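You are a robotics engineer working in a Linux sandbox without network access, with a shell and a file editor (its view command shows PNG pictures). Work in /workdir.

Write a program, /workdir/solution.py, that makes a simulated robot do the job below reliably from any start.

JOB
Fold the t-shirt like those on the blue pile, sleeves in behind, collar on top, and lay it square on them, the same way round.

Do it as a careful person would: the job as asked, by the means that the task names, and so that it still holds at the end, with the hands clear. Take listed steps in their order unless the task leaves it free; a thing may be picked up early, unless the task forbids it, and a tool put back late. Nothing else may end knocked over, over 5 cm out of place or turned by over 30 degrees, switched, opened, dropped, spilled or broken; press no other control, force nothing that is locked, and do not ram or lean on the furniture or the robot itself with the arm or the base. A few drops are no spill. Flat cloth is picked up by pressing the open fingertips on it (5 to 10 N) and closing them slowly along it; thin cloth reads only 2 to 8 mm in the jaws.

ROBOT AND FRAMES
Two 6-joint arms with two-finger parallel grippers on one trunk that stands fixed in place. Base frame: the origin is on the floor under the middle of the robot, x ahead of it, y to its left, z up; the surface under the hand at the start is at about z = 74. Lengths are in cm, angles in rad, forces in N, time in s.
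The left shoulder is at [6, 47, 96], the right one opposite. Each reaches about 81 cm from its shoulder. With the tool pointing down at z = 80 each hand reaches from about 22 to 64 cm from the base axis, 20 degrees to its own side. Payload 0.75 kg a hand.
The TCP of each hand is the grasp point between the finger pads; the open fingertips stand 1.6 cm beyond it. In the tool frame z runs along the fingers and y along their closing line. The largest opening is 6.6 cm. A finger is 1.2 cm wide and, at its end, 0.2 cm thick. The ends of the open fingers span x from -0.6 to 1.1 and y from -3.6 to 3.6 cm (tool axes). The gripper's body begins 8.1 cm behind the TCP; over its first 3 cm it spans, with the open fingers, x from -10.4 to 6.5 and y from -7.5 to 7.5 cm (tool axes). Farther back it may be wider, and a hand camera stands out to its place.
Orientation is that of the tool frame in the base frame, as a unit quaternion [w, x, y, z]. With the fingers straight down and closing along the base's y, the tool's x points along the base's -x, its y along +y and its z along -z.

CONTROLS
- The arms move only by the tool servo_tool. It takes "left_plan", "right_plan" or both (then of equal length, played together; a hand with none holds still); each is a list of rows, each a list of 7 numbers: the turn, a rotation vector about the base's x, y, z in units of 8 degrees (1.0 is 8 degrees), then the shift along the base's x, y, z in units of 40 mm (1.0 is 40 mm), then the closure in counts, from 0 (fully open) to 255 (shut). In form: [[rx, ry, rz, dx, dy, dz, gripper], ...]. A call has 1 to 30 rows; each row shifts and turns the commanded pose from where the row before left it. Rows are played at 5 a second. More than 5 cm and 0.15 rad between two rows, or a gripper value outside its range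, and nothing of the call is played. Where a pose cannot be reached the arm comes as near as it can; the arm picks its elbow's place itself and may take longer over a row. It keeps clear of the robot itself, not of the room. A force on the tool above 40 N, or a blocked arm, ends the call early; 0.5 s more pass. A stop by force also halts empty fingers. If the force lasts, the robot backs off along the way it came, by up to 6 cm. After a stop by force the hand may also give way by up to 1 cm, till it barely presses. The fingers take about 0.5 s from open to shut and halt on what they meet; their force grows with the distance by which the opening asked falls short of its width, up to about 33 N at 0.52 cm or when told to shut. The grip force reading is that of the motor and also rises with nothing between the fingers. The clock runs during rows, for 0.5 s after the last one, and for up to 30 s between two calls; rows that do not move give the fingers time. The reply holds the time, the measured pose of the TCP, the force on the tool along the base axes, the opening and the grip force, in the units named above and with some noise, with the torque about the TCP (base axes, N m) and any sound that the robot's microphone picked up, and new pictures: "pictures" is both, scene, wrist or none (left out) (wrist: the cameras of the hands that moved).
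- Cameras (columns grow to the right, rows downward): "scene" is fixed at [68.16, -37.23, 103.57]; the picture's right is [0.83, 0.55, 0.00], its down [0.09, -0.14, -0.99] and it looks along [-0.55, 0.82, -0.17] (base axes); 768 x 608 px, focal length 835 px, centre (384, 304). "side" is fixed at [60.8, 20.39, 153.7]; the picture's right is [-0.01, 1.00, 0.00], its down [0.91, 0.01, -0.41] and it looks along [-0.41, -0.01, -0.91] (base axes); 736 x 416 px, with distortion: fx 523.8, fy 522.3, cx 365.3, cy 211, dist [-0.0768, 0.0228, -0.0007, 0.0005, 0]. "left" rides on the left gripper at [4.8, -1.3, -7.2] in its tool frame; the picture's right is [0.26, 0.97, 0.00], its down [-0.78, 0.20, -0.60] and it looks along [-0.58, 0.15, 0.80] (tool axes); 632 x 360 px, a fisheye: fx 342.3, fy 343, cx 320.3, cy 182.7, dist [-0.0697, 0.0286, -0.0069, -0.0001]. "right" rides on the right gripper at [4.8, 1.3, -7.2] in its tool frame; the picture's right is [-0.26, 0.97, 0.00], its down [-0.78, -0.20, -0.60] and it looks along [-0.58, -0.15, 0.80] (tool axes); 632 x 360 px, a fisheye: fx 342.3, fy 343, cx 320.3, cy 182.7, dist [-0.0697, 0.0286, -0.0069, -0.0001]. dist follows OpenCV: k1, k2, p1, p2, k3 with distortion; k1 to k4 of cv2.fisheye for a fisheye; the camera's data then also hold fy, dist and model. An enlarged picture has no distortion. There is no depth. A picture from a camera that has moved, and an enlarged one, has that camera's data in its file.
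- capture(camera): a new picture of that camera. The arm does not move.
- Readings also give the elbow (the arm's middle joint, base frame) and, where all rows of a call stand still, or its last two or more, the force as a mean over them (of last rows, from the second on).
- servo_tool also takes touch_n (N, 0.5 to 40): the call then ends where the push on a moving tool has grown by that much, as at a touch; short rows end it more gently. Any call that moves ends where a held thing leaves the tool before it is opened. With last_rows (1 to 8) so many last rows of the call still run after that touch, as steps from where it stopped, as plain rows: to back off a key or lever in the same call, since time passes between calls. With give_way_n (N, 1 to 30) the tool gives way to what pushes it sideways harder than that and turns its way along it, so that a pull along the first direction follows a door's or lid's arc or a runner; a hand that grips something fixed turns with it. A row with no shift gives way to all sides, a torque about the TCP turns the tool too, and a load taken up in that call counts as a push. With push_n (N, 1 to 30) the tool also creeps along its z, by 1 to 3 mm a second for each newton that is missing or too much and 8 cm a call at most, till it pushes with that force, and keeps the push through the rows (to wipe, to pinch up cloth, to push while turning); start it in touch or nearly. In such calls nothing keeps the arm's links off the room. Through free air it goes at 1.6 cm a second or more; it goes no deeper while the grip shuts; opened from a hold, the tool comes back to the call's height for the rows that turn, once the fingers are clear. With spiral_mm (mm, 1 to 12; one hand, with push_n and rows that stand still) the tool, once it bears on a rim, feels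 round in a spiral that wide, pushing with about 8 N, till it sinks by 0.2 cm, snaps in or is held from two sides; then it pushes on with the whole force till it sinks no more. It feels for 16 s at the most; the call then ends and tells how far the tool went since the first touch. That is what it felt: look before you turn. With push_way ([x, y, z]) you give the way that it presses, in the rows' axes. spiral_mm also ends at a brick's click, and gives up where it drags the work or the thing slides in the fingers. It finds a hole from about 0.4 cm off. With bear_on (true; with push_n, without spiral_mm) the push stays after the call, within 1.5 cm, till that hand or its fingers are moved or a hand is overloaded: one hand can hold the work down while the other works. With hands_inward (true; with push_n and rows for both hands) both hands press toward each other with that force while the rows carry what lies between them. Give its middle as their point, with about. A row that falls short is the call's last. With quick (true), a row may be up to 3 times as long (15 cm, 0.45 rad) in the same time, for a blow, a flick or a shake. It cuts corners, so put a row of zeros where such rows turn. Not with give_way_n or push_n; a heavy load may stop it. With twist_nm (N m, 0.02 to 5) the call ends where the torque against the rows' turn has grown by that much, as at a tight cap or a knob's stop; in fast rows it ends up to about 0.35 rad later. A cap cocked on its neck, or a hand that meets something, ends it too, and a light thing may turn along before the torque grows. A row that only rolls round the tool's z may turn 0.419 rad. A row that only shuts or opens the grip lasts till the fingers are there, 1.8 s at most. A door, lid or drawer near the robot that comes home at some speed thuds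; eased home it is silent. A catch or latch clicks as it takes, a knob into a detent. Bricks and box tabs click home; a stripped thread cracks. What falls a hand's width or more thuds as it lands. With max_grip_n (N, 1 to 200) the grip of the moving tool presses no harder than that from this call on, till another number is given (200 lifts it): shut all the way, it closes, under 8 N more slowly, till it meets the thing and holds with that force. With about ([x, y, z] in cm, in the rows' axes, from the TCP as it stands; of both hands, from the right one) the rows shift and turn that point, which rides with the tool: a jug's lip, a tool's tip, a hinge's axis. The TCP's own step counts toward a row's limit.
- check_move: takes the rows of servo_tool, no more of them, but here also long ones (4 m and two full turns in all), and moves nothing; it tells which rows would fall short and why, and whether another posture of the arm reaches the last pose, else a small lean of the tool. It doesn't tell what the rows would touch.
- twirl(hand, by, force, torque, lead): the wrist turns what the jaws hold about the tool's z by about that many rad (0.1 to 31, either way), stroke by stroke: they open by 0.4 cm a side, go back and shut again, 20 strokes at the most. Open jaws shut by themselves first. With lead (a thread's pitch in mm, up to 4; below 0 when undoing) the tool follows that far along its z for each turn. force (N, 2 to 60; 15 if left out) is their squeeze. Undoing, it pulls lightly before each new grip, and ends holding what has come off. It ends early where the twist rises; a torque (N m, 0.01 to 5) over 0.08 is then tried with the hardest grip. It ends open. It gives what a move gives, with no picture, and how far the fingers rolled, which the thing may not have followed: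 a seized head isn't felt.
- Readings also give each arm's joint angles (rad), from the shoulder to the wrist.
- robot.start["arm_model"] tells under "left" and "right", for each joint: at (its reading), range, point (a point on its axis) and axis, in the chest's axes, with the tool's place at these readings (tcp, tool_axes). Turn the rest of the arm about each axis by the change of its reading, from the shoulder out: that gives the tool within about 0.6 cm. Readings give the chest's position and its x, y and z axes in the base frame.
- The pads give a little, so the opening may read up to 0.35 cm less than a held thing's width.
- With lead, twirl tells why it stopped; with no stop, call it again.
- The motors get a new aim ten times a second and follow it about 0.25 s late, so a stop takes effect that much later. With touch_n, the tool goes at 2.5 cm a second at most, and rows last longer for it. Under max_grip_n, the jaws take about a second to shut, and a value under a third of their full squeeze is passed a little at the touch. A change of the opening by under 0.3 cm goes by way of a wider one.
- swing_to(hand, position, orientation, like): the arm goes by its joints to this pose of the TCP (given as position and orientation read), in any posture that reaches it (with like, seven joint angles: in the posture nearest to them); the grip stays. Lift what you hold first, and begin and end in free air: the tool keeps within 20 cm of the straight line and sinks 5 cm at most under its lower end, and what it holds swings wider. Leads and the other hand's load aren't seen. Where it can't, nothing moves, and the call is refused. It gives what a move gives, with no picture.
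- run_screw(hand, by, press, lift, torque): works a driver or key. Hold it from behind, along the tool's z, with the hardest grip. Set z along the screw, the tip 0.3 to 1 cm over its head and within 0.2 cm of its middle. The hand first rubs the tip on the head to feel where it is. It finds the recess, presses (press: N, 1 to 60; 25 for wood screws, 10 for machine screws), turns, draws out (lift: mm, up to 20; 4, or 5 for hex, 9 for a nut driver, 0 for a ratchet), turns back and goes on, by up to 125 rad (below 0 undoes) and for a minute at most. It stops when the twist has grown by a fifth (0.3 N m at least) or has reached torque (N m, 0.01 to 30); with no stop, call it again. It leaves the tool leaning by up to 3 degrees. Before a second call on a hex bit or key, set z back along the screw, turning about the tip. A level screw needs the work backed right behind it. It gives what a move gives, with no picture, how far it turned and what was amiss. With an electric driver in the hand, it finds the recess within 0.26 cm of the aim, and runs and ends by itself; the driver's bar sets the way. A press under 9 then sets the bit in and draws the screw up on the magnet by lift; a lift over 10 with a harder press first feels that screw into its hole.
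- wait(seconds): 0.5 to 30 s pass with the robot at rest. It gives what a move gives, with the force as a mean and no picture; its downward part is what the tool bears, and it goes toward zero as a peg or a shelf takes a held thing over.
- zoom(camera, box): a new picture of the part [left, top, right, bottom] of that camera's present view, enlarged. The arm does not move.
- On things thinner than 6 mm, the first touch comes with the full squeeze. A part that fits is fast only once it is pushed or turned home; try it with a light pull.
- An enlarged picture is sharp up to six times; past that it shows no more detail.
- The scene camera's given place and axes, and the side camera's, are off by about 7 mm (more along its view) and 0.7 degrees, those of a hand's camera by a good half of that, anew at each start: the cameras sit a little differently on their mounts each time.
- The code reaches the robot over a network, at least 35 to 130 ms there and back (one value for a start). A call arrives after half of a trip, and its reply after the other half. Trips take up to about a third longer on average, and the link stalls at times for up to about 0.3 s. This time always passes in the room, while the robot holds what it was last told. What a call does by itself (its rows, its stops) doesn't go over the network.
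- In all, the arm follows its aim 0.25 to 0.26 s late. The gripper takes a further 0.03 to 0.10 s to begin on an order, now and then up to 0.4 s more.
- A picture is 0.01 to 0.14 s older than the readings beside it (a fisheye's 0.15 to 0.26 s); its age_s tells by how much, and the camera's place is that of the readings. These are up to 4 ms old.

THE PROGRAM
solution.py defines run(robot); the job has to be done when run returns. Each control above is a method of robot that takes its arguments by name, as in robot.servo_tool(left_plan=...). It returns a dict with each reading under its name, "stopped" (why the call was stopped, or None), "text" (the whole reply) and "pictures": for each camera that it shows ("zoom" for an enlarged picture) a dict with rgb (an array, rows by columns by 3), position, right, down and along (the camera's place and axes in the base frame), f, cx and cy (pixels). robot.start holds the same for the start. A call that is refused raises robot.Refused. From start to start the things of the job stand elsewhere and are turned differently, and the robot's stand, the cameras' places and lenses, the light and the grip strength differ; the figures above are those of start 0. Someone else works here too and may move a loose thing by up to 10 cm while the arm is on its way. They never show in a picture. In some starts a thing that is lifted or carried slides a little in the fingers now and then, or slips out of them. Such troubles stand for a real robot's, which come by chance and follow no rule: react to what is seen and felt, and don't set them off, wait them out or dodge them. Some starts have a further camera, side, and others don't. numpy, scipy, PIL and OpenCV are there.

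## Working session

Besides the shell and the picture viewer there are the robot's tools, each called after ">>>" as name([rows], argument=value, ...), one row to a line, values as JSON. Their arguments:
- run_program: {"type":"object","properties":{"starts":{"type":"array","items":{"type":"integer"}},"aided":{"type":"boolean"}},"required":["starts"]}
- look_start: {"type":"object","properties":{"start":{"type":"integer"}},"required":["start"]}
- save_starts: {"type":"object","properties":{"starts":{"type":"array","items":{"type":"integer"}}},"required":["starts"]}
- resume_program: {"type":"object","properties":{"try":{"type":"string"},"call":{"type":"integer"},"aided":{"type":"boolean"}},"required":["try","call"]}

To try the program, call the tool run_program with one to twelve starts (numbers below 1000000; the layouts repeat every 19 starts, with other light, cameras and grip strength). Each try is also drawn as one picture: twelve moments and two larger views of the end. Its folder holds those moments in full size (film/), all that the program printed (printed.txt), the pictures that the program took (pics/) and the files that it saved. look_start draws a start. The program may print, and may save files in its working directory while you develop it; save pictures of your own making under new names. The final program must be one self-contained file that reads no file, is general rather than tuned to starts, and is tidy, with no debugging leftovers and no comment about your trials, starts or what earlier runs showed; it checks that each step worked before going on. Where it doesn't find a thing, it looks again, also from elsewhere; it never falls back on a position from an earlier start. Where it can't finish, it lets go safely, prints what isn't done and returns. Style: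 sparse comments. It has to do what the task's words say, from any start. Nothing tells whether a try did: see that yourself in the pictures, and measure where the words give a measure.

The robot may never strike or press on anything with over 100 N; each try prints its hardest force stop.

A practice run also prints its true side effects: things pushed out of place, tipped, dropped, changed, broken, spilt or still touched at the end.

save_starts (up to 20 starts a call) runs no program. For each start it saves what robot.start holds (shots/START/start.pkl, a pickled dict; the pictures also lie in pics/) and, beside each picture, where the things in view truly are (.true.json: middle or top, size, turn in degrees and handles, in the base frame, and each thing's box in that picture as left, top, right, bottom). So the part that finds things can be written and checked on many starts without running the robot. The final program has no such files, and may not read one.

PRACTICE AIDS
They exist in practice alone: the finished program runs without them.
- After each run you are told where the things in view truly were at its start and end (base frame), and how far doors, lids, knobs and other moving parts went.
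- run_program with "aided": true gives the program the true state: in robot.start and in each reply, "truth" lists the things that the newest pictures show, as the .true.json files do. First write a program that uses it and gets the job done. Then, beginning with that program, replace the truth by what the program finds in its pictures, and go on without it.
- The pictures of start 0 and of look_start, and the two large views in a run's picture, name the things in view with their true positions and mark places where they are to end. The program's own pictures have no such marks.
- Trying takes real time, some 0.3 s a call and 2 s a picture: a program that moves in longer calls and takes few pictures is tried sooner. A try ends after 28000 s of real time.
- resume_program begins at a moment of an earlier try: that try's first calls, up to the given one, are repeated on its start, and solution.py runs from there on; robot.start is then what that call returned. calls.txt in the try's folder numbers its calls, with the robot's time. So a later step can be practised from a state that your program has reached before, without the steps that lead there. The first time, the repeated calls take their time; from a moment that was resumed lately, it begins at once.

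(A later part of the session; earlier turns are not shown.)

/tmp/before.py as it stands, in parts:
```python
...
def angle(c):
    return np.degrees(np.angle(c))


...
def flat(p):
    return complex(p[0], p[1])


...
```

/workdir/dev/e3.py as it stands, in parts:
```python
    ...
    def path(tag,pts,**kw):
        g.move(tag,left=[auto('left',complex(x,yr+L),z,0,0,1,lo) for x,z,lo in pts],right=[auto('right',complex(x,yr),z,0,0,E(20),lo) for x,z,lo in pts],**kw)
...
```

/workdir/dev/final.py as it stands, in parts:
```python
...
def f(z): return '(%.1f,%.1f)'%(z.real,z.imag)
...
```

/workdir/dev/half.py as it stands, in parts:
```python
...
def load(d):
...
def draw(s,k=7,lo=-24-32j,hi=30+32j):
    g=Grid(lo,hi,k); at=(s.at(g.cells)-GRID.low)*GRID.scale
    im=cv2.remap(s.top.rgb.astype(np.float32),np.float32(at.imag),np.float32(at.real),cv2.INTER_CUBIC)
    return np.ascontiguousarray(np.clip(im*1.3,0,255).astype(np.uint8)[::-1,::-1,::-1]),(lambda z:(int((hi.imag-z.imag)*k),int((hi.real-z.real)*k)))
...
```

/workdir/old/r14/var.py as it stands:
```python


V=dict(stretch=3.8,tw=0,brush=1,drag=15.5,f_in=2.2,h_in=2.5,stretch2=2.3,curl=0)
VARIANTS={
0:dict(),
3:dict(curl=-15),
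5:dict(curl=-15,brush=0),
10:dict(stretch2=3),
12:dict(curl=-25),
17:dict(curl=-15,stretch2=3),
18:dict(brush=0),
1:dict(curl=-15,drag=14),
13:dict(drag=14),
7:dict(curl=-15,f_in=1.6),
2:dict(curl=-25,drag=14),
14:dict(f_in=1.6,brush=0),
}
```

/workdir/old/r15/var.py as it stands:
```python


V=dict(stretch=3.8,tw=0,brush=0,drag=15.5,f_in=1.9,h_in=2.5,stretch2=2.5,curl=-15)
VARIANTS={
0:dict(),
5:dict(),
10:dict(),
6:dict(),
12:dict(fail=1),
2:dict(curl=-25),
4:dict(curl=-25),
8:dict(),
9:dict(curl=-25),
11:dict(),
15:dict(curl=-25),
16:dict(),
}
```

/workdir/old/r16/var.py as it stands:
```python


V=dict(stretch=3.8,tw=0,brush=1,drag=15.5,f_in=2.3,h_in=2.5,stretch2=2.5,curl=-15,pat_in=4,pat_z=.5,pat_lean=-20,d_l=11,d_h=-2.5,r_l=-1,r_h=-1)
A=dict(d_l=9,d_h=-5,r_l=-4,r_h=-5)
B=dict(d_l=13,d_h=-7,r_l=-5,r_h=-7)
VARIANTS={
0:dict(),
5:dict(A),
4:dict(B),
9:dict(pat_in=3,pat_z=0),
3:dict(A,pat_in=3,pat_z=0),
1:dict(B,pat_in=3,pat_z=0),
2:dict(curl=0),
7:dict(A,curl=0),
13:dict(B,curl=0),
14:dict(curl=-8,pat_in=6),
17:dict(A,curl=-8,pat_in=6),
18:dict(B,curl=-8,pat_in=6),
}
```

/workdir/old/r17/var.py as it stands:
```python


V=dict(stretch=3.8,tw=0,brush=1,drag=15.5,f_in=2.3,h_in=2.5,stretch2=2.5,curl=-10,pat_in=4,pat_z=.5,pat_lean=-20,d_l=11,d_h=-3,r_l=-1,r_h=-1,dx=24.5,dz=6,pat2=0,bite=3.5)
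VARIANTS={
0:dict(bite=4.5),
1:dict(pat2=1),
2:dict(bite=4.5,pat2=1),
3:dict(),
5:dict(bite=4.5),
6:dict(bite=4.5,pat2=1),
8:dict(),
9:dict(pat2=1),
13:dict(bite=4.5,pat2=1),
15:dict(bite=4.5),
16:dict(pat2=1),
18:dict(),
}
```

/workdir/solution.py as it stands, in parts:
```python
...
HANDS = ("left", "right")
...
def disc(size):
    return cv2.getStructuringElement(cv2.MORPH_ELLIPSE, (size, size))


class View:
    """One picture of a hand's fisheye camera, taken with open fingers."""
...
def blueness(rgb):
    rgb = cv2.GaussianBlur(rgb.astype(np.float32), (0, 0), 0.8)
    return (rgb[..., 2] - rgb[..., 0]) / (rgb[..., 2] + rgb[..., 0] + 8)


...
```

View /tmp/half.png

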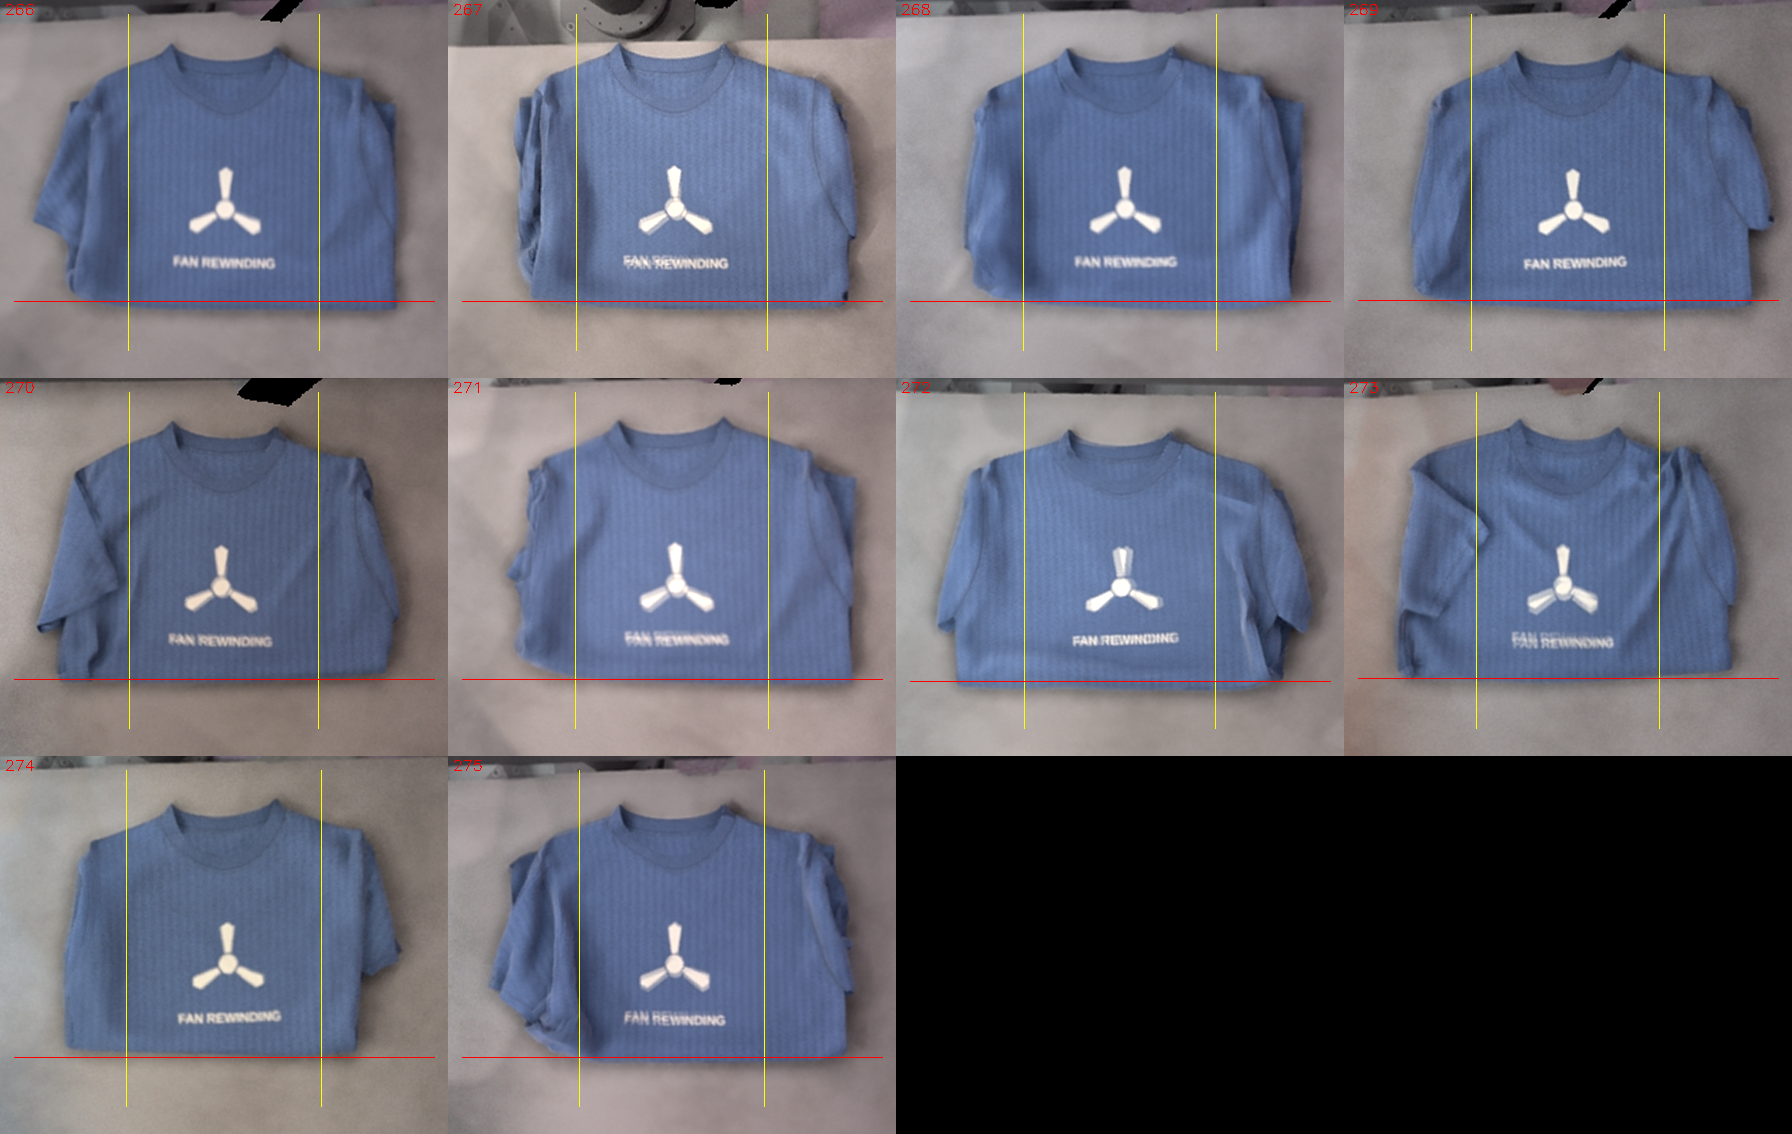

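```bash
cd /workdir && cat dev/build.sh dev/logs.py dev/held.py dev/ev.sh; cat > /tmp/f.py <<'E'
import sys; sys.path[:0]=['/workdir','/workdir/dev']
from half import *
ims=[]
for n in (273,271):
    n,job,pairs,views,P=load(f'/workdir/runs/033_start{n}')
    im,px=draw(job.flat,7,-48-40j,30+40j); ims.append(im); print(n,job.flat.emblem,angle(job.flat.up),len(pairs))
cv2.imwrite('/tmp/f.png',np.hstack(ims))
E
python /tmp/f.py
```

```text
cd /workdir; cat src/a_core.py src/b_eye.py src/c_shape.py src/d_hands.py src/e_job.py > solution.py
[ "$1" = final ] || cat dev/var.py dev/rec.py $1 >> solution.py
import pickle,cv2,numpy as np
def load(run):
    a,b=run.split('_',1); out=[]
    import glob
    d=glob.glob('/workdir/runs/%03d_*start%s'%(int(a),b))+glob.glob('/workdir/runs/%03d_*start%s_*'%(int(a),b))
    with open(d[0]+'/log.pkl','rb') as f:
        while True:
            try: e=pickle.load(f)
            except EOFError: break
            if 'pic' in e: e['pic']['rgb']=np.ascontiguousarray(cv2.imdecode(e['pic'].pop('jpg'),1)[:,:,::-1])
            out.append(e)
    return out
import sys,glob,re
for R in sys.argv[1:]:
  for d in sorted(glob.glob('runs/%03d_*'%int(R)),key=lambda d:int(d.split('start')[1])):
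    L=open(d+'/out.txt').read().split('\n'); s=int(d.split('start')[1]); o=[]
    for h in 'lr':
        a=[(re.search(r'ln=(\d+)',l)[1],l.split('op=')[1]) for l in L if 'take.pinch.shut' in l and f' {h} p=' in l]
        b=[l.split('op=')[1] for l in L if ('fold_across.carry' in l or 'shoulders.carry' in l) and f' {h} p=' in l]
        o.append(h+' '+' '.join(f'{x}°{y}' for x,y in a)+' > '+' '.join(x[1:] for x in b))
    print(s,'L%d'%(s%19),' | '.join(o))
cd /workdir; R=$(printf %03d $1); date
python dev/final.py $1 | grep end | sed 's/ own.* P0/ P0/'
for d in runs/${R}_*; do echo "${d#*start} $(head -1 $d/out.txt | sed 's/layout [0-9-]* //;s/ wall.*//') $(grep HALF $d/out.txt | tail -1 | sed 's/ *HALF//;s/print.*hems//') $(grep 'take_side.pinch.shut' $d/out.txt | sed 's/.* \([lr]\) p=.*op=/\1/' | tr '\n' ' ')"; grep 'TROUBLE\|STOP' $d/out.txt | cut -c1-150; done | tr -s ' '
python dev/packet.py $1; python dev/pick.py $1 all 'look_at_half.*#0' 6 1.0 18,68,-8,54 /tmp/half.png
273 (44.83812865497063+4.172397660819852j) -99.43836024702955 20
271 (46.13094384707274+3.654719235365529j) -97.05916044462394 20
```

View /tmp/f.png

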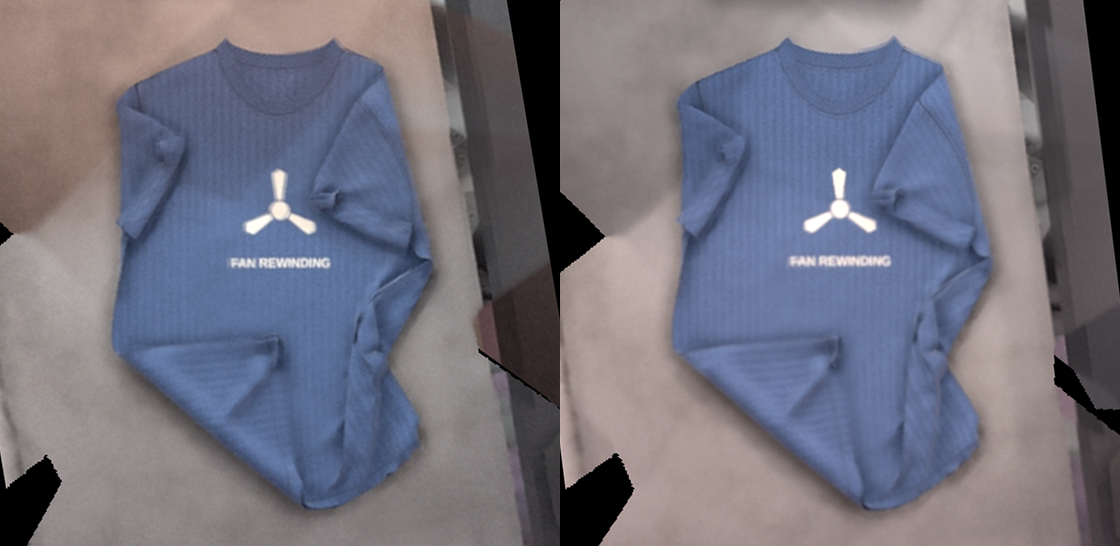

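```bash
cd /workdir && cat > dev/cast.py <<'E'
import sys,glob,json,os; sys.path[:0]=['/workdir','/workdir/dev']
from solution import *
from PIL import Image
rows=[]
seen=set()
for d in sorted(glob.glob('runs/0[123]*')):
    n=int(d.split('start')[1].split('_')[0])
    if n in seen: continue
    for h in HANDS:
        fs=[f for f in sorted(glob.glob(d+f'/pics/*_{h}.png'))][1:9:2]
        if len(fs)<4: continue
        seen.add(n)
        B=[];F=[]
        for f in fs:
            rgb=np.array(Image.open(f).convert('RGB')); m=np.zeros(rgb.shape[:2],np.uint8)
            for fi in View.FINGERS:
                fi=np.array(fi)
                if h=='left': fi[:,0]=640-fi[:,0]
                cv2.fillPoly(m,[fi],1)
            b=blueness(rgb); B.append(b[cv2.dilate(m,disc(21))==0][::7]); F.append(np.median(b[cv2.erode(m,disc(31))>0]))
        B=np.concatenate(B); t=np.median(B)
        lo,hi=np.quantile(B,[.1,.97])
        for _ in range(10):
            t=(lo+hi)/2; lo,hi=np.median(B[B<t]),np.median(B[B>=t])
        rows.append((n,h=='right',np.mean(F),np.std(F),lo,hi,np.quantile(B[B<t],.99),np.quantile(B[B>=t],.05)))
rows=np.array(rows); np.save('/tmp/cast.npy',rows); np.set_printoptions(precision=3,suppress=True,linewidth=150)
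print(len(rows)); o=rows[rows[:,5].argsort()]; print(o[:8]); print(o[-6:])
print('mean',rows.mean(0)); print('std',rows.std(0))
for name,v in (('cloth-finger',rows[:,5]-rows[:,2]),('table-finger',rows[:,4]-rows[:,2]),('cloth-table',rows[:,5]-rows[:,4])): print(name,v.mean(),v.std(),v.min(),v.max())
E
time python dev/cast.py
```

```text
334
[[136.      1.     -0.085   0.008  -0.104   0.141  -0.018   0.099]
 [273.      1.     -0.09    0.003  -0.11    0.141  -0.019   0.1  ]
 [182.      0.     -0.096   0.003  -0.114   0.142  -0.018   0.108]
 [ 64.      0.     -0.076   0.005  -0.1     0.162  -0.003   0.129]
 [195.      0.     -0.077   0.003  -0.096   0.163  -0.019   0.13 ]
 [173.      0.     -0.074   0.006  -0.097   0.164  -0.01    0.13 ]
 [ 30.      0.     -0.071   0.007  -0.098   0.166  -0.007   0.13 ]
 [230.      1.     -0.054   0.013  -0.076   0.171   0.011   0.128]]
[[179.      1.      0.067   0.016   0.034   0.281   0.117   0.239]
 [274.      1.      0.058   0.004   0.035   0.281   0.123   0.243]
 [213.      0.      0.062   0.007   0.028   0.281   0.107   0.249]
 [161.      1.      0.07    0.008   0.04    0.286   0.122   0.25 ]
 [ 59.      1.      0.073   0.005   0.049   0.296   0.138   0.257]
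 [117.      0.      0.079   0.002   0.049   0.302   0.133   0.264]]
mean [134.144   0.5    -0.006   0.004  -0.031   0.224   0.055   0.187]
std [79.757  0.5    0.03   0.002  0.028  0.027  0.028  0.027]
cloth-finger 0.22991901726493666 0.0068388095685604465 0.21103270538151264 0.24946647137403488
table-finger -0.024559273095303046 0.004675684255474379 -0.041300978511571884 -0.009563006460666656
cloth-table 0.2544782903602397 0.006344949658400216 0.2409054972231388 0.274719275534153
real	0m28.669s
user	0m24.063s
sys	0m2.182s
```

```bash
cd /workdir && cat dev/rec.py dev/var.py; for d in runs/03[12]_*; do echo "${d#*start} $(grep 'take_side.pinch.shut\|lift_side\.lift\|fold_sides.carry' $d/out.txt | grep ' r p=' | sed 's/.* \([lr]\) p=.*op=/\1/' | tr '\n' ' ') $(grep HALF $d/out.txt | tail -1 | sed 's/ *HALF//;s/print.*hems//')"; done
```

```text
import pickle, time, sys, traceback
NECKS=np.array([42.9-10.5j,51.8-16.8j,48.6-15.9j,54.6-17.9j,40.9-12.8j,43.3-18.3j,49.1-20j,41-17.5j,50.3-17.4j,42.7-13.8j,43.9-19.3j,42.2-16.3j,41.3-16j,46.6-16.3j,45-15.7j,50.6-16.9j,48.5-16.4j,41.5-15j,48.5-14j])
np.set_printoptions(precision=1,suppress=True,linewidth=200)
def say(*a):
    with open('out.txt','a') as f: print(*a,file=f)
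def where():
    n=[f.name for f in traceback.extract_stack()]; n=n[n.index('fold')+1:] if 'fold' in n else n[n.index('put_pile_back'):] if 'put_pile_back' in n else n[-8:]
    return '.'.join(k for k in n if k not in('move','go','servo_tool','capture','where','nudge','keep','visit','<listcomp>','garment2','squared2','halved2','shoot','fold_sides2','take2','read'))
class Rec:
    def __init__(s,r):
        s.r=r; s.start=s.last=r.start; s.Refused=r.Refused; s.n=0; s.t0=time.time(); s.seen={}; s.truth(r.start); s.k=0
    def truth(s,o):
        for t in o.get('truth') or []:
            if 'shirt' not in t['name']: continue
            key='T' if 'work' in t['name'] else 'P%d'%(t['centre'][2]>76); v={k:x for k,x in t.items() if k not in('name','box','size','foot_top_z')}
            if s.seen.get(key)!=v and s.seen.get(key+'n')!=s.last['clock']: say('   ',key,' '.join(f'{k}={x}' for k,x in v.items()).replace(', ',','))
            s.seen[key]=v; s.seen[key+'n']=s.last['clock']
    def keep(s,o,tag):
        s.truth(o)
        for c,p in (o.get('pictures') or {}).items():
            p=dict(p); p['jpg']=cv2.imencode('.jpg',p.pop('rgb')[:,:,::-1],[1,95])[1]
            with open('log.pkl','ab') as f: pickle.dump(dict(tag=tag,n=s.n,cam=c,pic=p,truth=o.get('truth'),goal={h:q.copy() for h,q in s.rig.goal.items()},errors={h:a.errors for h,a in s.rig.arm.items()},read={k:v for k,v in s.last.items() if k not in('pictures','text')}),f)
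    def capture(s,camera):
        o=s.r.capture(camera=camera); s.n+=1; s.keep(o,where()); return o
    def servo_tool(s,**kw):
        o=s.last=s.r.servo_tool(**kw); s.n+=1; return o
    def __getattr__(s,k): return getattr(s.r,k)
_move=Rig.move
def move(self,paths,**kw):
    s=self.robot; s.rig=self; ok=_move(self,paths,**kw); o=self.reply; tag=where(); quiet=('find' in tag or 'learn' in tag or 'glance' in tag)
    for h in paths:
        q=self.read(h); g=self.goal[h]
        if not quiet or not ok: say(f"{s.n} {tag} t={o['clock']:.0f}/{time.time()-s.t0:.0f} {h[0]} p={q[:3]-[0,0,74]} yaw={q[3]:.0f} ln={np.hypot(*q[4:6]):.0f} err={q[:3]-g[:3]} F={np.round(self.force(h))} op={q[6]}")
    if not ok: say('   STOP',o['stopped'],[l for l in o['text'].split('\n') if 'reach' in l or 'short' in l])
    if not quiet and V.get('pics',1):
        cams=[h for h in paths if self.read(h)[2]<82 and 'approach' not in tag and 'glide' not in tag]
        if 'carry' in tag or tag.endswith('take_shoulders'): cams+=['scene','side']
        for c in cams:
            try: s.capture(c)
            except s.Refused: pass
    return ok
Rig.move=move
_g=Eye.garment; _sq=Garment.squared
def garment2(self,*a,**k):
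    s=self.rig.robot
    if getattr(s,'views',None) is not self.views:
        s.views=self.views; s.k+=1; m=Map(self.views,5.9 if a[1]>5 else a[1] if len(self.views)<4 else 1.0)
        cv2.imwrite('map%d.jpg'%s.k,np.clip(m.rgb[::-1,::-1,::-1]*1.3,0,255).astype(np.uint8),[1,93]); say('MAP',s.k,where())
        if s.k==1: say('errors',*[a.errors[:6] for a in self.rig.arm.values()])
    g=_g(self,*a,**k); say('   seen',where(),np.round(g.emblem,1),'ang %.1f'%angle(g.up),'score %.2f'%getattr(g,'score',0)); return g
def squared2(self,*a):
    _sq(self,*a); say('   box',where(),np.round(self.origin,1),'ang %.1f  %.1f x %.1f'%(angle(self.up),self.length,self.width),'emblem',np.round(self.own(self.emblem),1)); return self
_hv=Garment.halved
def halved2(self):
    a=angle(-self.up); _hv(self); say('   HALF below %.1f skew %.1f'%(self.below,self.skew),'print %.1f axis %.1f'%(a,angle(-self.up)),'collar',np.round([self.collar(1j),self.collar(-1j)],1),'emblem',np.round(self.own(self.emblem),1),'hems',np.round([self.own(flat(p)) for p in REC[0].seen.get('T',{}).get('own_corners',[])[:2]],1)); return self
Garment.halved=halved2
_ft=Garment.flap_tip
def flap2(self,side):
    t=_ft(self,side); say('   tip',t and np.round(t,1),'extent %.1f %.1f'%(self.extent(1),self.extent(-1))); return t
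Garment.flap_tip=flap2
_sh=Job.take
def take2(self,shirt,hand):
    if hand=='left' and V.pop('fail',0): raise Trouble('forced')
    s=self.SIDE[hand]; say('   SHOULDER',hand,np.round([shirt.collar(s)]+[shirt.shoulder(s,u) for u in(9.5,11.8,13.5)],1)); return _sh(self,shirt,hand)
Job.take=take2
REC=[]
Eye.garment=garment2; Garment.squared=squared2
_ti=Trouble.__init__
def _t(self,*a):
    _ti(self,*a); w=where()
    if 'drag.leaning' not in w and ('level' not in w or w.endswith('level._t')): say('   TROUBLE',w,a)
Trouble.__init__=_t
def endview(job):
    p,rig=job.pile,job.rig; q=None
    for lean in(26,23,20,17,14):
        c=pose(p.at(-31+1j),2,angle(p.up)-10,lean*p.up,OPEN)
        if rig.arm['left'].reaches(c): q=c; break
    if q is None: return
    if rig.goal['left'][2]>85: job.hands.approach({'left':q},4)
    rig.move({'left':q},pause=1); say('TOP %.1f'%(REC[0].seen.get('T',{}).get('top_z',0)-77.9))
_pat=Job.pat
def pat2(self):
    endview(self); _pat(self); endview(self); self.hands.rise(['left'])
_run=run
def run(robot):
    t=[t for t in robot.start.get('truth') or [] if 'work' in t['name']]
    k=int(np.argmin(abs(NECKS-flat(t[0]['neck'])))) if t else -1
    V.update(VARIANTS.get(k,{})); say('layout',k,VARIANTS.get(k),'wall',time.time()%10000)
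    REC[:]=[Rec(robot)]; _run(REC[0])
_gl=Hands.glide
def glide(self,hand,path):
    rig=self.rig; o=[]; mv=Rig.move
    def move(s,paths,**kw):
        ok=mv(s,paths,**kw); o.append((where(),s.read(hand)[2],s.force(hand),ok,s.goal[hand][2])); return ok
    Rig.move=move
    try: _gl(self,hand,path)
    finally: Rig.move=mv
    pr=[k for k in o if 'feel' in k[0] and 'approach' not in k[0]]; fl=pr[-1][1]-path[0][2]; r=[abs(flat(q)-rig.arm[hand].foot) for q in path]; k=o[-1]
    say('GLIDE r%.0f-%.0f floor %.1f/%.1f(%.0fN%s)'%(min(r),r[-1],fl,pr[-1][4]+.65-path[0][2],pr[-1][2][2],'' if all(k[3] for k in pr) else '!'),'gap','%.1f'%(k[1]-path[-1][2]-fl)+'!'*(not k[3]),'F%.0f'%np.linalg.norm(k[2]))
Hands.glide=glide
_st=Pile.stroke; _fo=Pile.follow
def stroke(self,*a):
    m,u=self.middle,self.up; _st(self,*a); self.plan=(m,u,self.middle,self.up)
def follow(self):
    _fo(self)
    if getattr(self,'plan',0):
        m,u,m2,u2=self.plan; s=REC[0].seen; self.plan=0
        say('PLAN %.0f/%.0f'%(abs(m2-m),angle(u2/u)),'miss',np.round((self.middle-m2)/unit(m2-m+1e-9),1),'%.0f'%angle(self.up/u2),*(('shear %.1f/%.0f'%(abs(flat(s['P1']['centre'])-flat(s['P0']['centre'])),s['P1']['yaw']-s['P0']['yaw']),) if 'P0' in s else ()))
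Pile.stroke=stroke; Pile.follow=follow
_ts=Job.take_side
def take_side(self,shirt):
    line=0.5j*self.pile.width; fold,sh=shirt.rim(line,-1),shirt.rim(line,1)
    r=_ts(self,shirt); say('SIDE fold %.1f shoulder %.1f hem %.1f pinch'%(fold.real,sh.real,self.flat.extent(-1)+2*fold.real),np.round(r,1)); return r
Job.take_side=take_side
_lift=Hands.lift
def lift(self,hold,by,height):
    h=V.pop('slip%d'%height,0)
    if not h: return _lift(self,hold,by,height)
    c=self.carry
    def carry(hold,st,**k):
        c(hold,st,**k); self.nudge([h],opening=3,pause=2); self.nudge([h],opening=0,pause=2); self.check_hold(HANDS)
    self.carry=carry
    try: return _lift(self,hold,by,height)
    finally: del self.carry
Hands.lift=lift


V=dict(pics=0)
VARIANTS={}
209 r0.65 r0.46 r0.43 r0.43 r0.43   below 14.7 skew 1.1  [13.2+23.4j 14.8-22.9j]
210 r0.69 r0.67 r0.64 r0.64 r0.67   below 14.5 skew -1.2  [15.6+21.8j 13.2-24.6j]
218 r0.62 r0.45 r0.43 r0.43 r0.43   below 14.0 skew -2.5  [14.5+21.8j 15. -23.7j]
219 r0.7 r0.65 r0.65 r0.65 r0.65   below 13.4 skew 0.0  [16.2+21.7j 16.1-24.6j]
224 r0.42 r0.53 r0.42 r0.42 r0.42 r0.42   below 12.5 skew -6.1  [13. +15.4j 14.9-27.1j]
227 r0.87 r0.72 r0.7 r0.7 r0.7   below 13.9 skew -1.1  [15.3+21.6j 14.2-25.j ]
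230 r0.7 r0.66 r0.66 r0.62 r0.62   below 14.4 skew 0.0  [15.5+22.3j 13.6-25.1j]
231 r0.65 r0.65 r0.62 r0.62 r0.62   below 13.1 skew -0.9  [17.2+20.7j 14.3-25.4j]
232 r0.64 r0.49 r0.46 r0.43 r0.46   below 14.5 skew 0.7  [14. +21.j  14.5-22.6j]
233 r0.81 r0.74 r0.7 r0.7 r0.7   below 13.8 skew -5.4  [13.4+19.4j 14.8-25.4j]
234 r0.76 r0.72 r0.72 r0.72 r0.76   below 14.6 skew 1.2  [14.3+19.3j 14.5-22.1j]
236 r0.72 r0.68 r0.63 r0.61 r0.63   below 13.0 skew 0.6  [17.3+22.j 18.3-23.j]
218 r0.7 r0.62 r0.48 r0.48 r0.48   below 14.0 skew -2.8  [14.8+21.2j 15.3-24.9j]
224 r0.62 r0.55 r0.5 r0.5 r0.5   below 14.0 skew -4.0  [15.8+21.j  14.2-23.9j]
230 r0.7 r0.66 r0.62 r0.59 r0.55   below 13.5 skew -1.8  [17.7+20.5j 15.8-25.4j]
237 r0.65 r0.51 r0.44 r0.44 r0.42   below 13.6 skew -3.0  [14.5+19.j  15.2-25.7j]
238 r0.78 r0.72 r0.72 r0.7 r0.7   below 13.8 skew -0.6  [15.4+22.j 14.2-23.j]
239 r0.76 r0.7 r0.68 r0.68 r0.68   below 13.4 skew -1.2  [16.2+18.6j 14.2-23.j ]
240 r0.73 r0.69 r0.65 r0.63 r0.63   below 14.2 skew -1.2  [14.6+21.2j 15.3-23.7j]
241 r0.74 r0.7 r0.67 r0.64 r0.64   below 12.9 skew -1.0  [11.2+17.j  15.2-24.7j]
242 r0.78 r0.71 r0.71 r0.71 r0.74   below 14.5 skew 1.4  [14.9+21.8j 15.5-23.4j]
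245 r0.68 r0.65 r0.65 r0.65 r0.65   below 14.6 skew -1.5  [15.1+22.8j 12.4-24.2j]
246 r0.84 r0.79 r0.76 r0.74 r0.77   below 13.4 skew -1.3  [16.6+22.j  16.2-24.5j]
265 r0.7 r0.7 r0.65 r0.62 r0.62   below 13.4 skew -0.9  [15.5+22.6j 15.8-22.5j]
```

```bash
cd /workdir && mkdir -p old/r33 && cp -r src solution.py old/r33/ && sh dev/build.sh && for d in runs/03[12]_*; do echo "${d#*start} $(grep 'take_side.pinch.shut\|lift_side\.lift\|fold_sides.carry' $d/out.txt | grep ' r p=' | sed 's/.* \([lr]\) p=.*op=/\1/' | tr '\n' ' ') $(grep SIDE $d/out.txt | tail -1) $(grep HALF $d/out.txt | tail -1 | sed 's/.*hems//')"; done
```

```text
209 r0.65 r0.46 r0.43 r0.43 r0.43  SIDE fold -14.4 shoulder 19.8 hem 13.9 pinch [-12.3  12.5]  [13.2+23.4j 14.8-22.9j]
210 r0.69 r0.67 r0.64 r0.64 r0.67  SIDE fold -13.6 shoulder 20.0 hem 15.5 pinch [-11.3  13. ]  [15.6+21.8j 13.2-24.6j]
218 r0.62 r0.45 r0.43 r0.43 r0.43  SIDE fold -13.5 shoulder 19.3 hem 15.3 pinch [-11.2  12.8]  [14.5+21.8j 15. -23.7j]
219 r0.7 r0.65 r0.65 r0.65 r0.65  SIDE fold -13.1 shoulder 19.3 hem 16.2 pinch [-10.   13.7]  [16.2+21.7j 16.1-24.6j]
224 r0.42 r0.53 r0.42 r0.42 r0.42 r0.42  SIDE fold -11.4 shoulder 18.9 hem 20.2 pinch [-9.1 13.1]  [13. +15.4j 14.9-27.1j]
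227 r0.87 r0.72 r0.7 r0.7 r0.7  SIDE fold -13.6 shoulder 20.0 hem 15.3 pinch [-11.3  12.8]  [15.3+21.6j 14.2-25.j ]
230 r0.7 r0.66 r0.66 r0.62 r0.62  SIDE fold -14.1 shoulder 19.3 hem 14.4 pinch [-11.2  12. ]  [15.5+22.3j 13.6-25.1j]
231 r0.65 r0.65 r0.62 r0.62 r0.62  SIDE fold -12.6 shoulder 19.6 hem 17.6 pinch [-9.7 14.7]  [17.2+20.7j 14.3-25.4j]
232 r0.64 r0.49 r0.46 r0.43 r0.46  SIDE fold -14.4 shoulder 20.0 hem 13.9 pinch [-12.3  12.5]  [14. +21.j  14.5-22.6j]
233 r0.81 r0.74 r0.7 r0.7 r0.7  SIDE fold -12.6 shoulder 19.7 hem 17.1 pinch [-9.5 14.7]  [13.4+19.4j 14.8-25.4j]
234 r0.76 r0.72 r0.72 r0.72 r0.76  SIDE fold -14.4 shoulder 20.2 hem 13.6 pinch [-12.3  12.7]  [14.3+19.3j 14.5-22.1j]
236 r0.72 r0.68 r0.63 r0.61 r0.63  SIDE fold -12.8 shoulder 19.3 hem 16.9 pinch [-10.5  14.4]  [17.3+22.j 18.3-23.j]
218 r0.7 r0.62 r0.48 r0.48 r0.48  SIDE fold -13.0 shoulder 19.6 hem 16.2 pinch [-10.7  13.7]  [14.8+21.2j 15.3-24.9j]
224 r0.62 r0.55 r0.5 r0.5 r0.5  SIDE fold -13.0 shoulder 19.8 hem 16.9 pinch [-10.7  14.4]  [15.8+21.j  14.2-23.9j]
230 r0.7 r0.66 r0.62 r0.59 r0.55  SIDE fold -12.8 shoulder 19.2 hem 17.0 pinch [-10.7  14.2]  [17.7+20.5j 15.8-25.4j]
237 r0.65 r0.51 r0.44 r0.44 r0.42  SIDE fold -12.6 shoulder 19.4 hem 17.0 pinch [-10.3  14.5]  [14.5+19.j  15.2-25.7j]
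238 r0.78 r0.72 r0.72 r0.7 r0.7  SIDE fold -13.6 shoulder 20.7 hem 15.3 pinch [-11.3  13.4]  [15.4+22.j 14.2-23.j]
239 r0.76 r0.7 r0.68 r0.68 r0.68  SIDE fold -13.0 shoulder 19.5 hem 16.5 pinch [-10.7  14. ]  [16.2+18.6j 14.2-23.j ]
240 r0.73 r0.69 r0.65 r0.63 r0.63  SIDE fold -13.6 shoulder 19.4 hem 15.4 pinch [-11.3  12.9]  [14.6+21.2j 15.3-23.7j]
241 r0.74 r0.7 r0.67 r0.64 r0.64  SIDE fold -12.7 shoulder 18.8 hem 17.1 pinch [-10.3  14.6]  [11.2+17.j  15.2-24.7j]
242 r0.78 r0.71 r0.71 r0.71 r0.74  SIDE fold -14.3 shoulder 19.0 hem 14.0 pinch [-12.   11.7]  [14.9+21.8j 15.5-23.4j]
245 r0.68 r0.65 r0.65 r0.65 r0.65  SIDE fold -14.1 shoulder 20.3 hem 14.4 pinch [-11.   12.8]  [15.1+22.8j 12.4-24.2j]
246 r0.84 r0.79 r0.76 r0.74 r0.77  SIDE fold -12.8 shoulder 20.3 hem 17.0 pinch [-10.5  14.6]  [16.6+22.j  16.2-24.5j]
265 r0.7 r0.7 r0.65 r0.62 r0.62  SIDE fold -13.0 shoulder 19.6 hem 16.3 pinch [-10.7  13.8]  [15.5+22.6j 15.8-22.5j]
```

>>> run_program(starts=[271], aided=true)

```text
start 271: the program ran to its end; ended at 259 s after 182 calls; force stops 0; side effects: none; picture: runs/034_start271/film.png
truly, at the start (base frame, cm): blue work t-shirt middle [47.9, 11.4, 74.7], its own corners (two of the hem, then the upper outer ends) [[49.0, 22.1, 76.7], [32.5, 40.2, 74.2], [41.1, 2.6, 77.1], [59.4, -8.5, 76.2]], the middle of its top edge [43.3, -18.3, 74.2], 67% lying open
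truly, at the end (base frame, cm): blue work t-shirt middle [40.9, -41.4, 79.0], its own corners (two of the hem, then the upper outer ends) [[53.3, -34.2, 79.2], [48.6, -44.7, 78.4], [42.9, -39.1, 78.0], [45.9, -30.0, 82.4]], the middle of its top edge [60.3, -46.3, 78.1], 32% lying open; folded blue t-shirt middle [43.5, -42.9, 76.9], turned -100.0 degrees
truly, parts that move: mailer left inner wall turns from 90 (shut) to 0 (open) degrees: -0 at the start, -0 to -0 on the way, -0 at the end; mailer left outer wall turns from 90 (shut) to 0 (open) degrees: -0 at the start, -0 to -0 on the way, -0 at the end; mailer left front ear turns from 90 (shut) to 0 (open) degrees: -0 at the start, -0 to -0 on the way, -0 at the end
```

```bash
cd /workdir && sh dev/build.sh final; d=runs/034_start271; head -1 $d/out.txt; tail -3 $d/out.txt | cut -c1-200; grep 'HALF\|SIDE\|take_side\|lift_side\|fold_sides\|TROUBLE' $d/out.txt | cut -c1-200; python dev/off.py 34; python dev/half.py 34; python - <<'E'
import cv2,numpy as np
a=cv2.imread('/tmp/packet.png')[:450,:378]; b=cv2.imread('/tmp/half.png')[:378,:448]; f=cv2.imread('/workdir/runs/034_start271/film.png')[600:,640:]
pad=lambda i:np.pad(i,((0,450-len(i)),(0,0),(0,0)))
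cv2.imwrite('/tmp/x.png',np.hstack([pad(b),a,pad(f)]))
E
```

```text
layout 5 None wall 1580.7249970436096
MAP 11 put_pile_back.slide.find.follow.follow.top_shirt
   seen put_pile_back.slide.find.follow.follow.top_shirt (38.5-43.5j) ang -9.4 score 0.00
PLAN 15/35 miss (2-1j) 2 shear 1.5/7
   HALF below 14.3 skew -2.2 print 0.8 axis 0.3 collar [23.3+7.5j 23. -7.5j] emblem -0.4j hems [12.2+11.j  12.4-25.1j]
   HALF below 14.2 skew -2.6 print 0.8 axis 0.1 collar [23.3+7.5j 23.2-7.5j] emblem -0.5j hems [12.3+11.j  12.6-25.1j]
122 try_twice.lift_side.take_side.take_side.pinch.press.approach t=162/991 l p=[55.6 10.9 24.7] yaw=-175 ln=21 err=[-0.1  0.3 -0.4] F=[-9.  6. -3.] op=6.0
122 try_twice.lift_side.take_side.take_side.pinch.press.approach t=162/991 r p=[33.1  5.5 24.4] yaw=10 ln=20 err=[-0.4 -0.3  0.1] F=[-4. -9. -2.] op=6.0
123 try_twice.lift_side.take_side.take_side.pinch.press.approach t=164/993 l p=[58.4  8.8  4.9] yaw=-177 ln=19 err=[-0.4  0.3 -0.4] F=[-4.  3.  1.] op=6.0
123 try_twice.lift_side.take_side.take_side.pinch.press.approach t=164/993 r p=[34.4  9.   4.9] yaw=9 ln=29 err=[-0.5 -0.5  0.2] F=[-2. -7.  1.] op=6.0
124 try_twice.lift_side.take_side.take_side.pinch.press.settle t=165/1004 l p=[58.7  8.6  0.9] yaw=-177 ln=19 err=[-0.5  0.4 -0.3] F=[-9.  7.  4.] op=6.0
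124 try_twice.lift_side.take_side.take_side.pinch.press.settle t=165/1004 r p=[35.   9.9  1.5] yaw=9 ln=30 err=[-0.4 -0.   1.4] F=[ -5. -10.  11.] op=6.0
125 try_twice.lift_side.take_side.take_side.pinch.press t=166/1014 l p=[58.8  8.5  0.7] yaw=-177 ln=19 err=[-0.3  0.3  0.3] F=[-9.  7.  7.] op=5.97
126 try_twice.lift_side.take_side.take_side.pinch.press t=167/1024 l p=[59.2  8.2  0.7] yaw=-177 ln=20 err=[-0.   0.1  1. ] F=[-8.  5. 11.] op=5.97
127 try_twice.lift_side.take_side.take_side.pinch.shut t=169/1053 l p=[59.2  7.7  0.6] yaw=-177 ln=22 err=[-0.  -0.4  1.1] F=[-2. -0. 10.] op=0.38
127 try_twice.lift_side.take_side.take_side.pinch.shut t=169/1053 r p=[35.3 10.3  1.5] yaw=9 ln=32 err=[-0.1  0.3  1.5] F=[ 0.  1. 10.] op=0.8
128 try_twice.lift_side.take_side.take_side.pinch t=170/1079 l p=[58.7  8.4  0.6] yaw=-177 ln=22 err=[0.3 0.2 1.6] F=[-8.  7. 14.] op=6.57
129 try_twice.lift_side.take_side.take_side.pinch.shut t=178/1174 l p=[58.7  7.9  0.6] yaw=-177 ln=23 err=[ 0.3 -0.2  1.6] F=[-6.  4. 14.] op=0.68
SIDE fold -13.4 shoulder 20.0 hem 15.4 pinch [-10.5  12.7]
130 try_twice.lift_side.lift.lift.carry t=179/1200 l p=[59.   9.9 10.4] yaw=-175 ln=20 err=[-1.   0.4 -2.8] F=[ 0. -1. -4.] op=0.65
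130 try_twice.lift_side.lift.lift.carry t=179/1200 r p=[34.9 11.5 10.3] yaw=11 ln=29 err=[ 0.3 -0.8 -2. ] F=[ 0. -1. -3.] op=0.8
131 fold_sides.carry t=186/1297 l p=[53.5 -0.8 41.9] yaw=-54 ln=58 err=[ 0.2 -0.1 -0.7] F=[-4.  3. -4.] op=0.61
131 fold_sides.carry t=186/1297 r p=[ 67.6 -20.   42. ] yaw=143 ln=58 err=[-0.8  1.8  0.4] F=[-1.  3.  2.] op=0.72
132 fold_sides.carry t=190/1366 l p=[ 18.4 -26.1  29.3] yaw=-51 ln=61 err=[ 1.3  0.4 -0.4] F=[ 1. -2.  1.] op=0.49
132 fold_sides.carry t=190/1366 r p=[ 32.1 -47.   29.3] yaw=142 ln=11 err=[-0.1  0.6  0.8] F=[1. 3. 2.] op=0.68
133 fold_sides.carry t=193/1437 l p=[46.7 -6.   6.8] yaw=-43 ln=23 err=[-0.6 -0.4  0.2] F=[-6.  5.  4.] op=0.49
133 fold_sides.carry t=193/1437 r p=[ 61.1 -25.7   5.9] yaw=142 ln=14 err=[-1.2  0.7  0.3] F=[-12.  -1.   1.] op=0.72
134 fold_sides t=195/1461 l p=[47.5 -5.   6.2] yaw=-43 ln=22 err=[-0.6 -0.  -0.3] F=[-8.  8.  2.] op=2.51
134 fold_sides t=195/1461 r p=[ 62.6 -25.9   5.9] yaw=142 ln=13 err=[-0.5 -0.2  0.2] F=[-13.  -3.  -0.] op=2.55
135 fold_sides.rise t=196/1483 l p=[48.6  0.1 20.5] yaw=-42 ln=22 err=[-0.2  0.  -2.6] F=[ 1. -0. -3.] op=2.51
135 fold_sides.rise t=196/1483 r p=[ 62.5 -25.1  20.4] yaw=143 ln=13 err=[-0.4  0.1 -1.9] F=[ 0.  1. -3.] op=2.55
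271 beyond collar/fold/left/right  -0.1   0.8   1.8   0.3  fold L/M/R 18.0 18.9 19.6  size 38.4 x 30.7 turn  0.5  hull [17.7 19.3 15.6 14.3]
271 want 13.0 below 14.4 skew -2.5 top 22.9 flat 23.6/42.5 pile 36.3x28.3 grip (16.6+19.1j) emb (-0.6-0.3j) [-99.   13.4  14.3  14.5  13.9]
```

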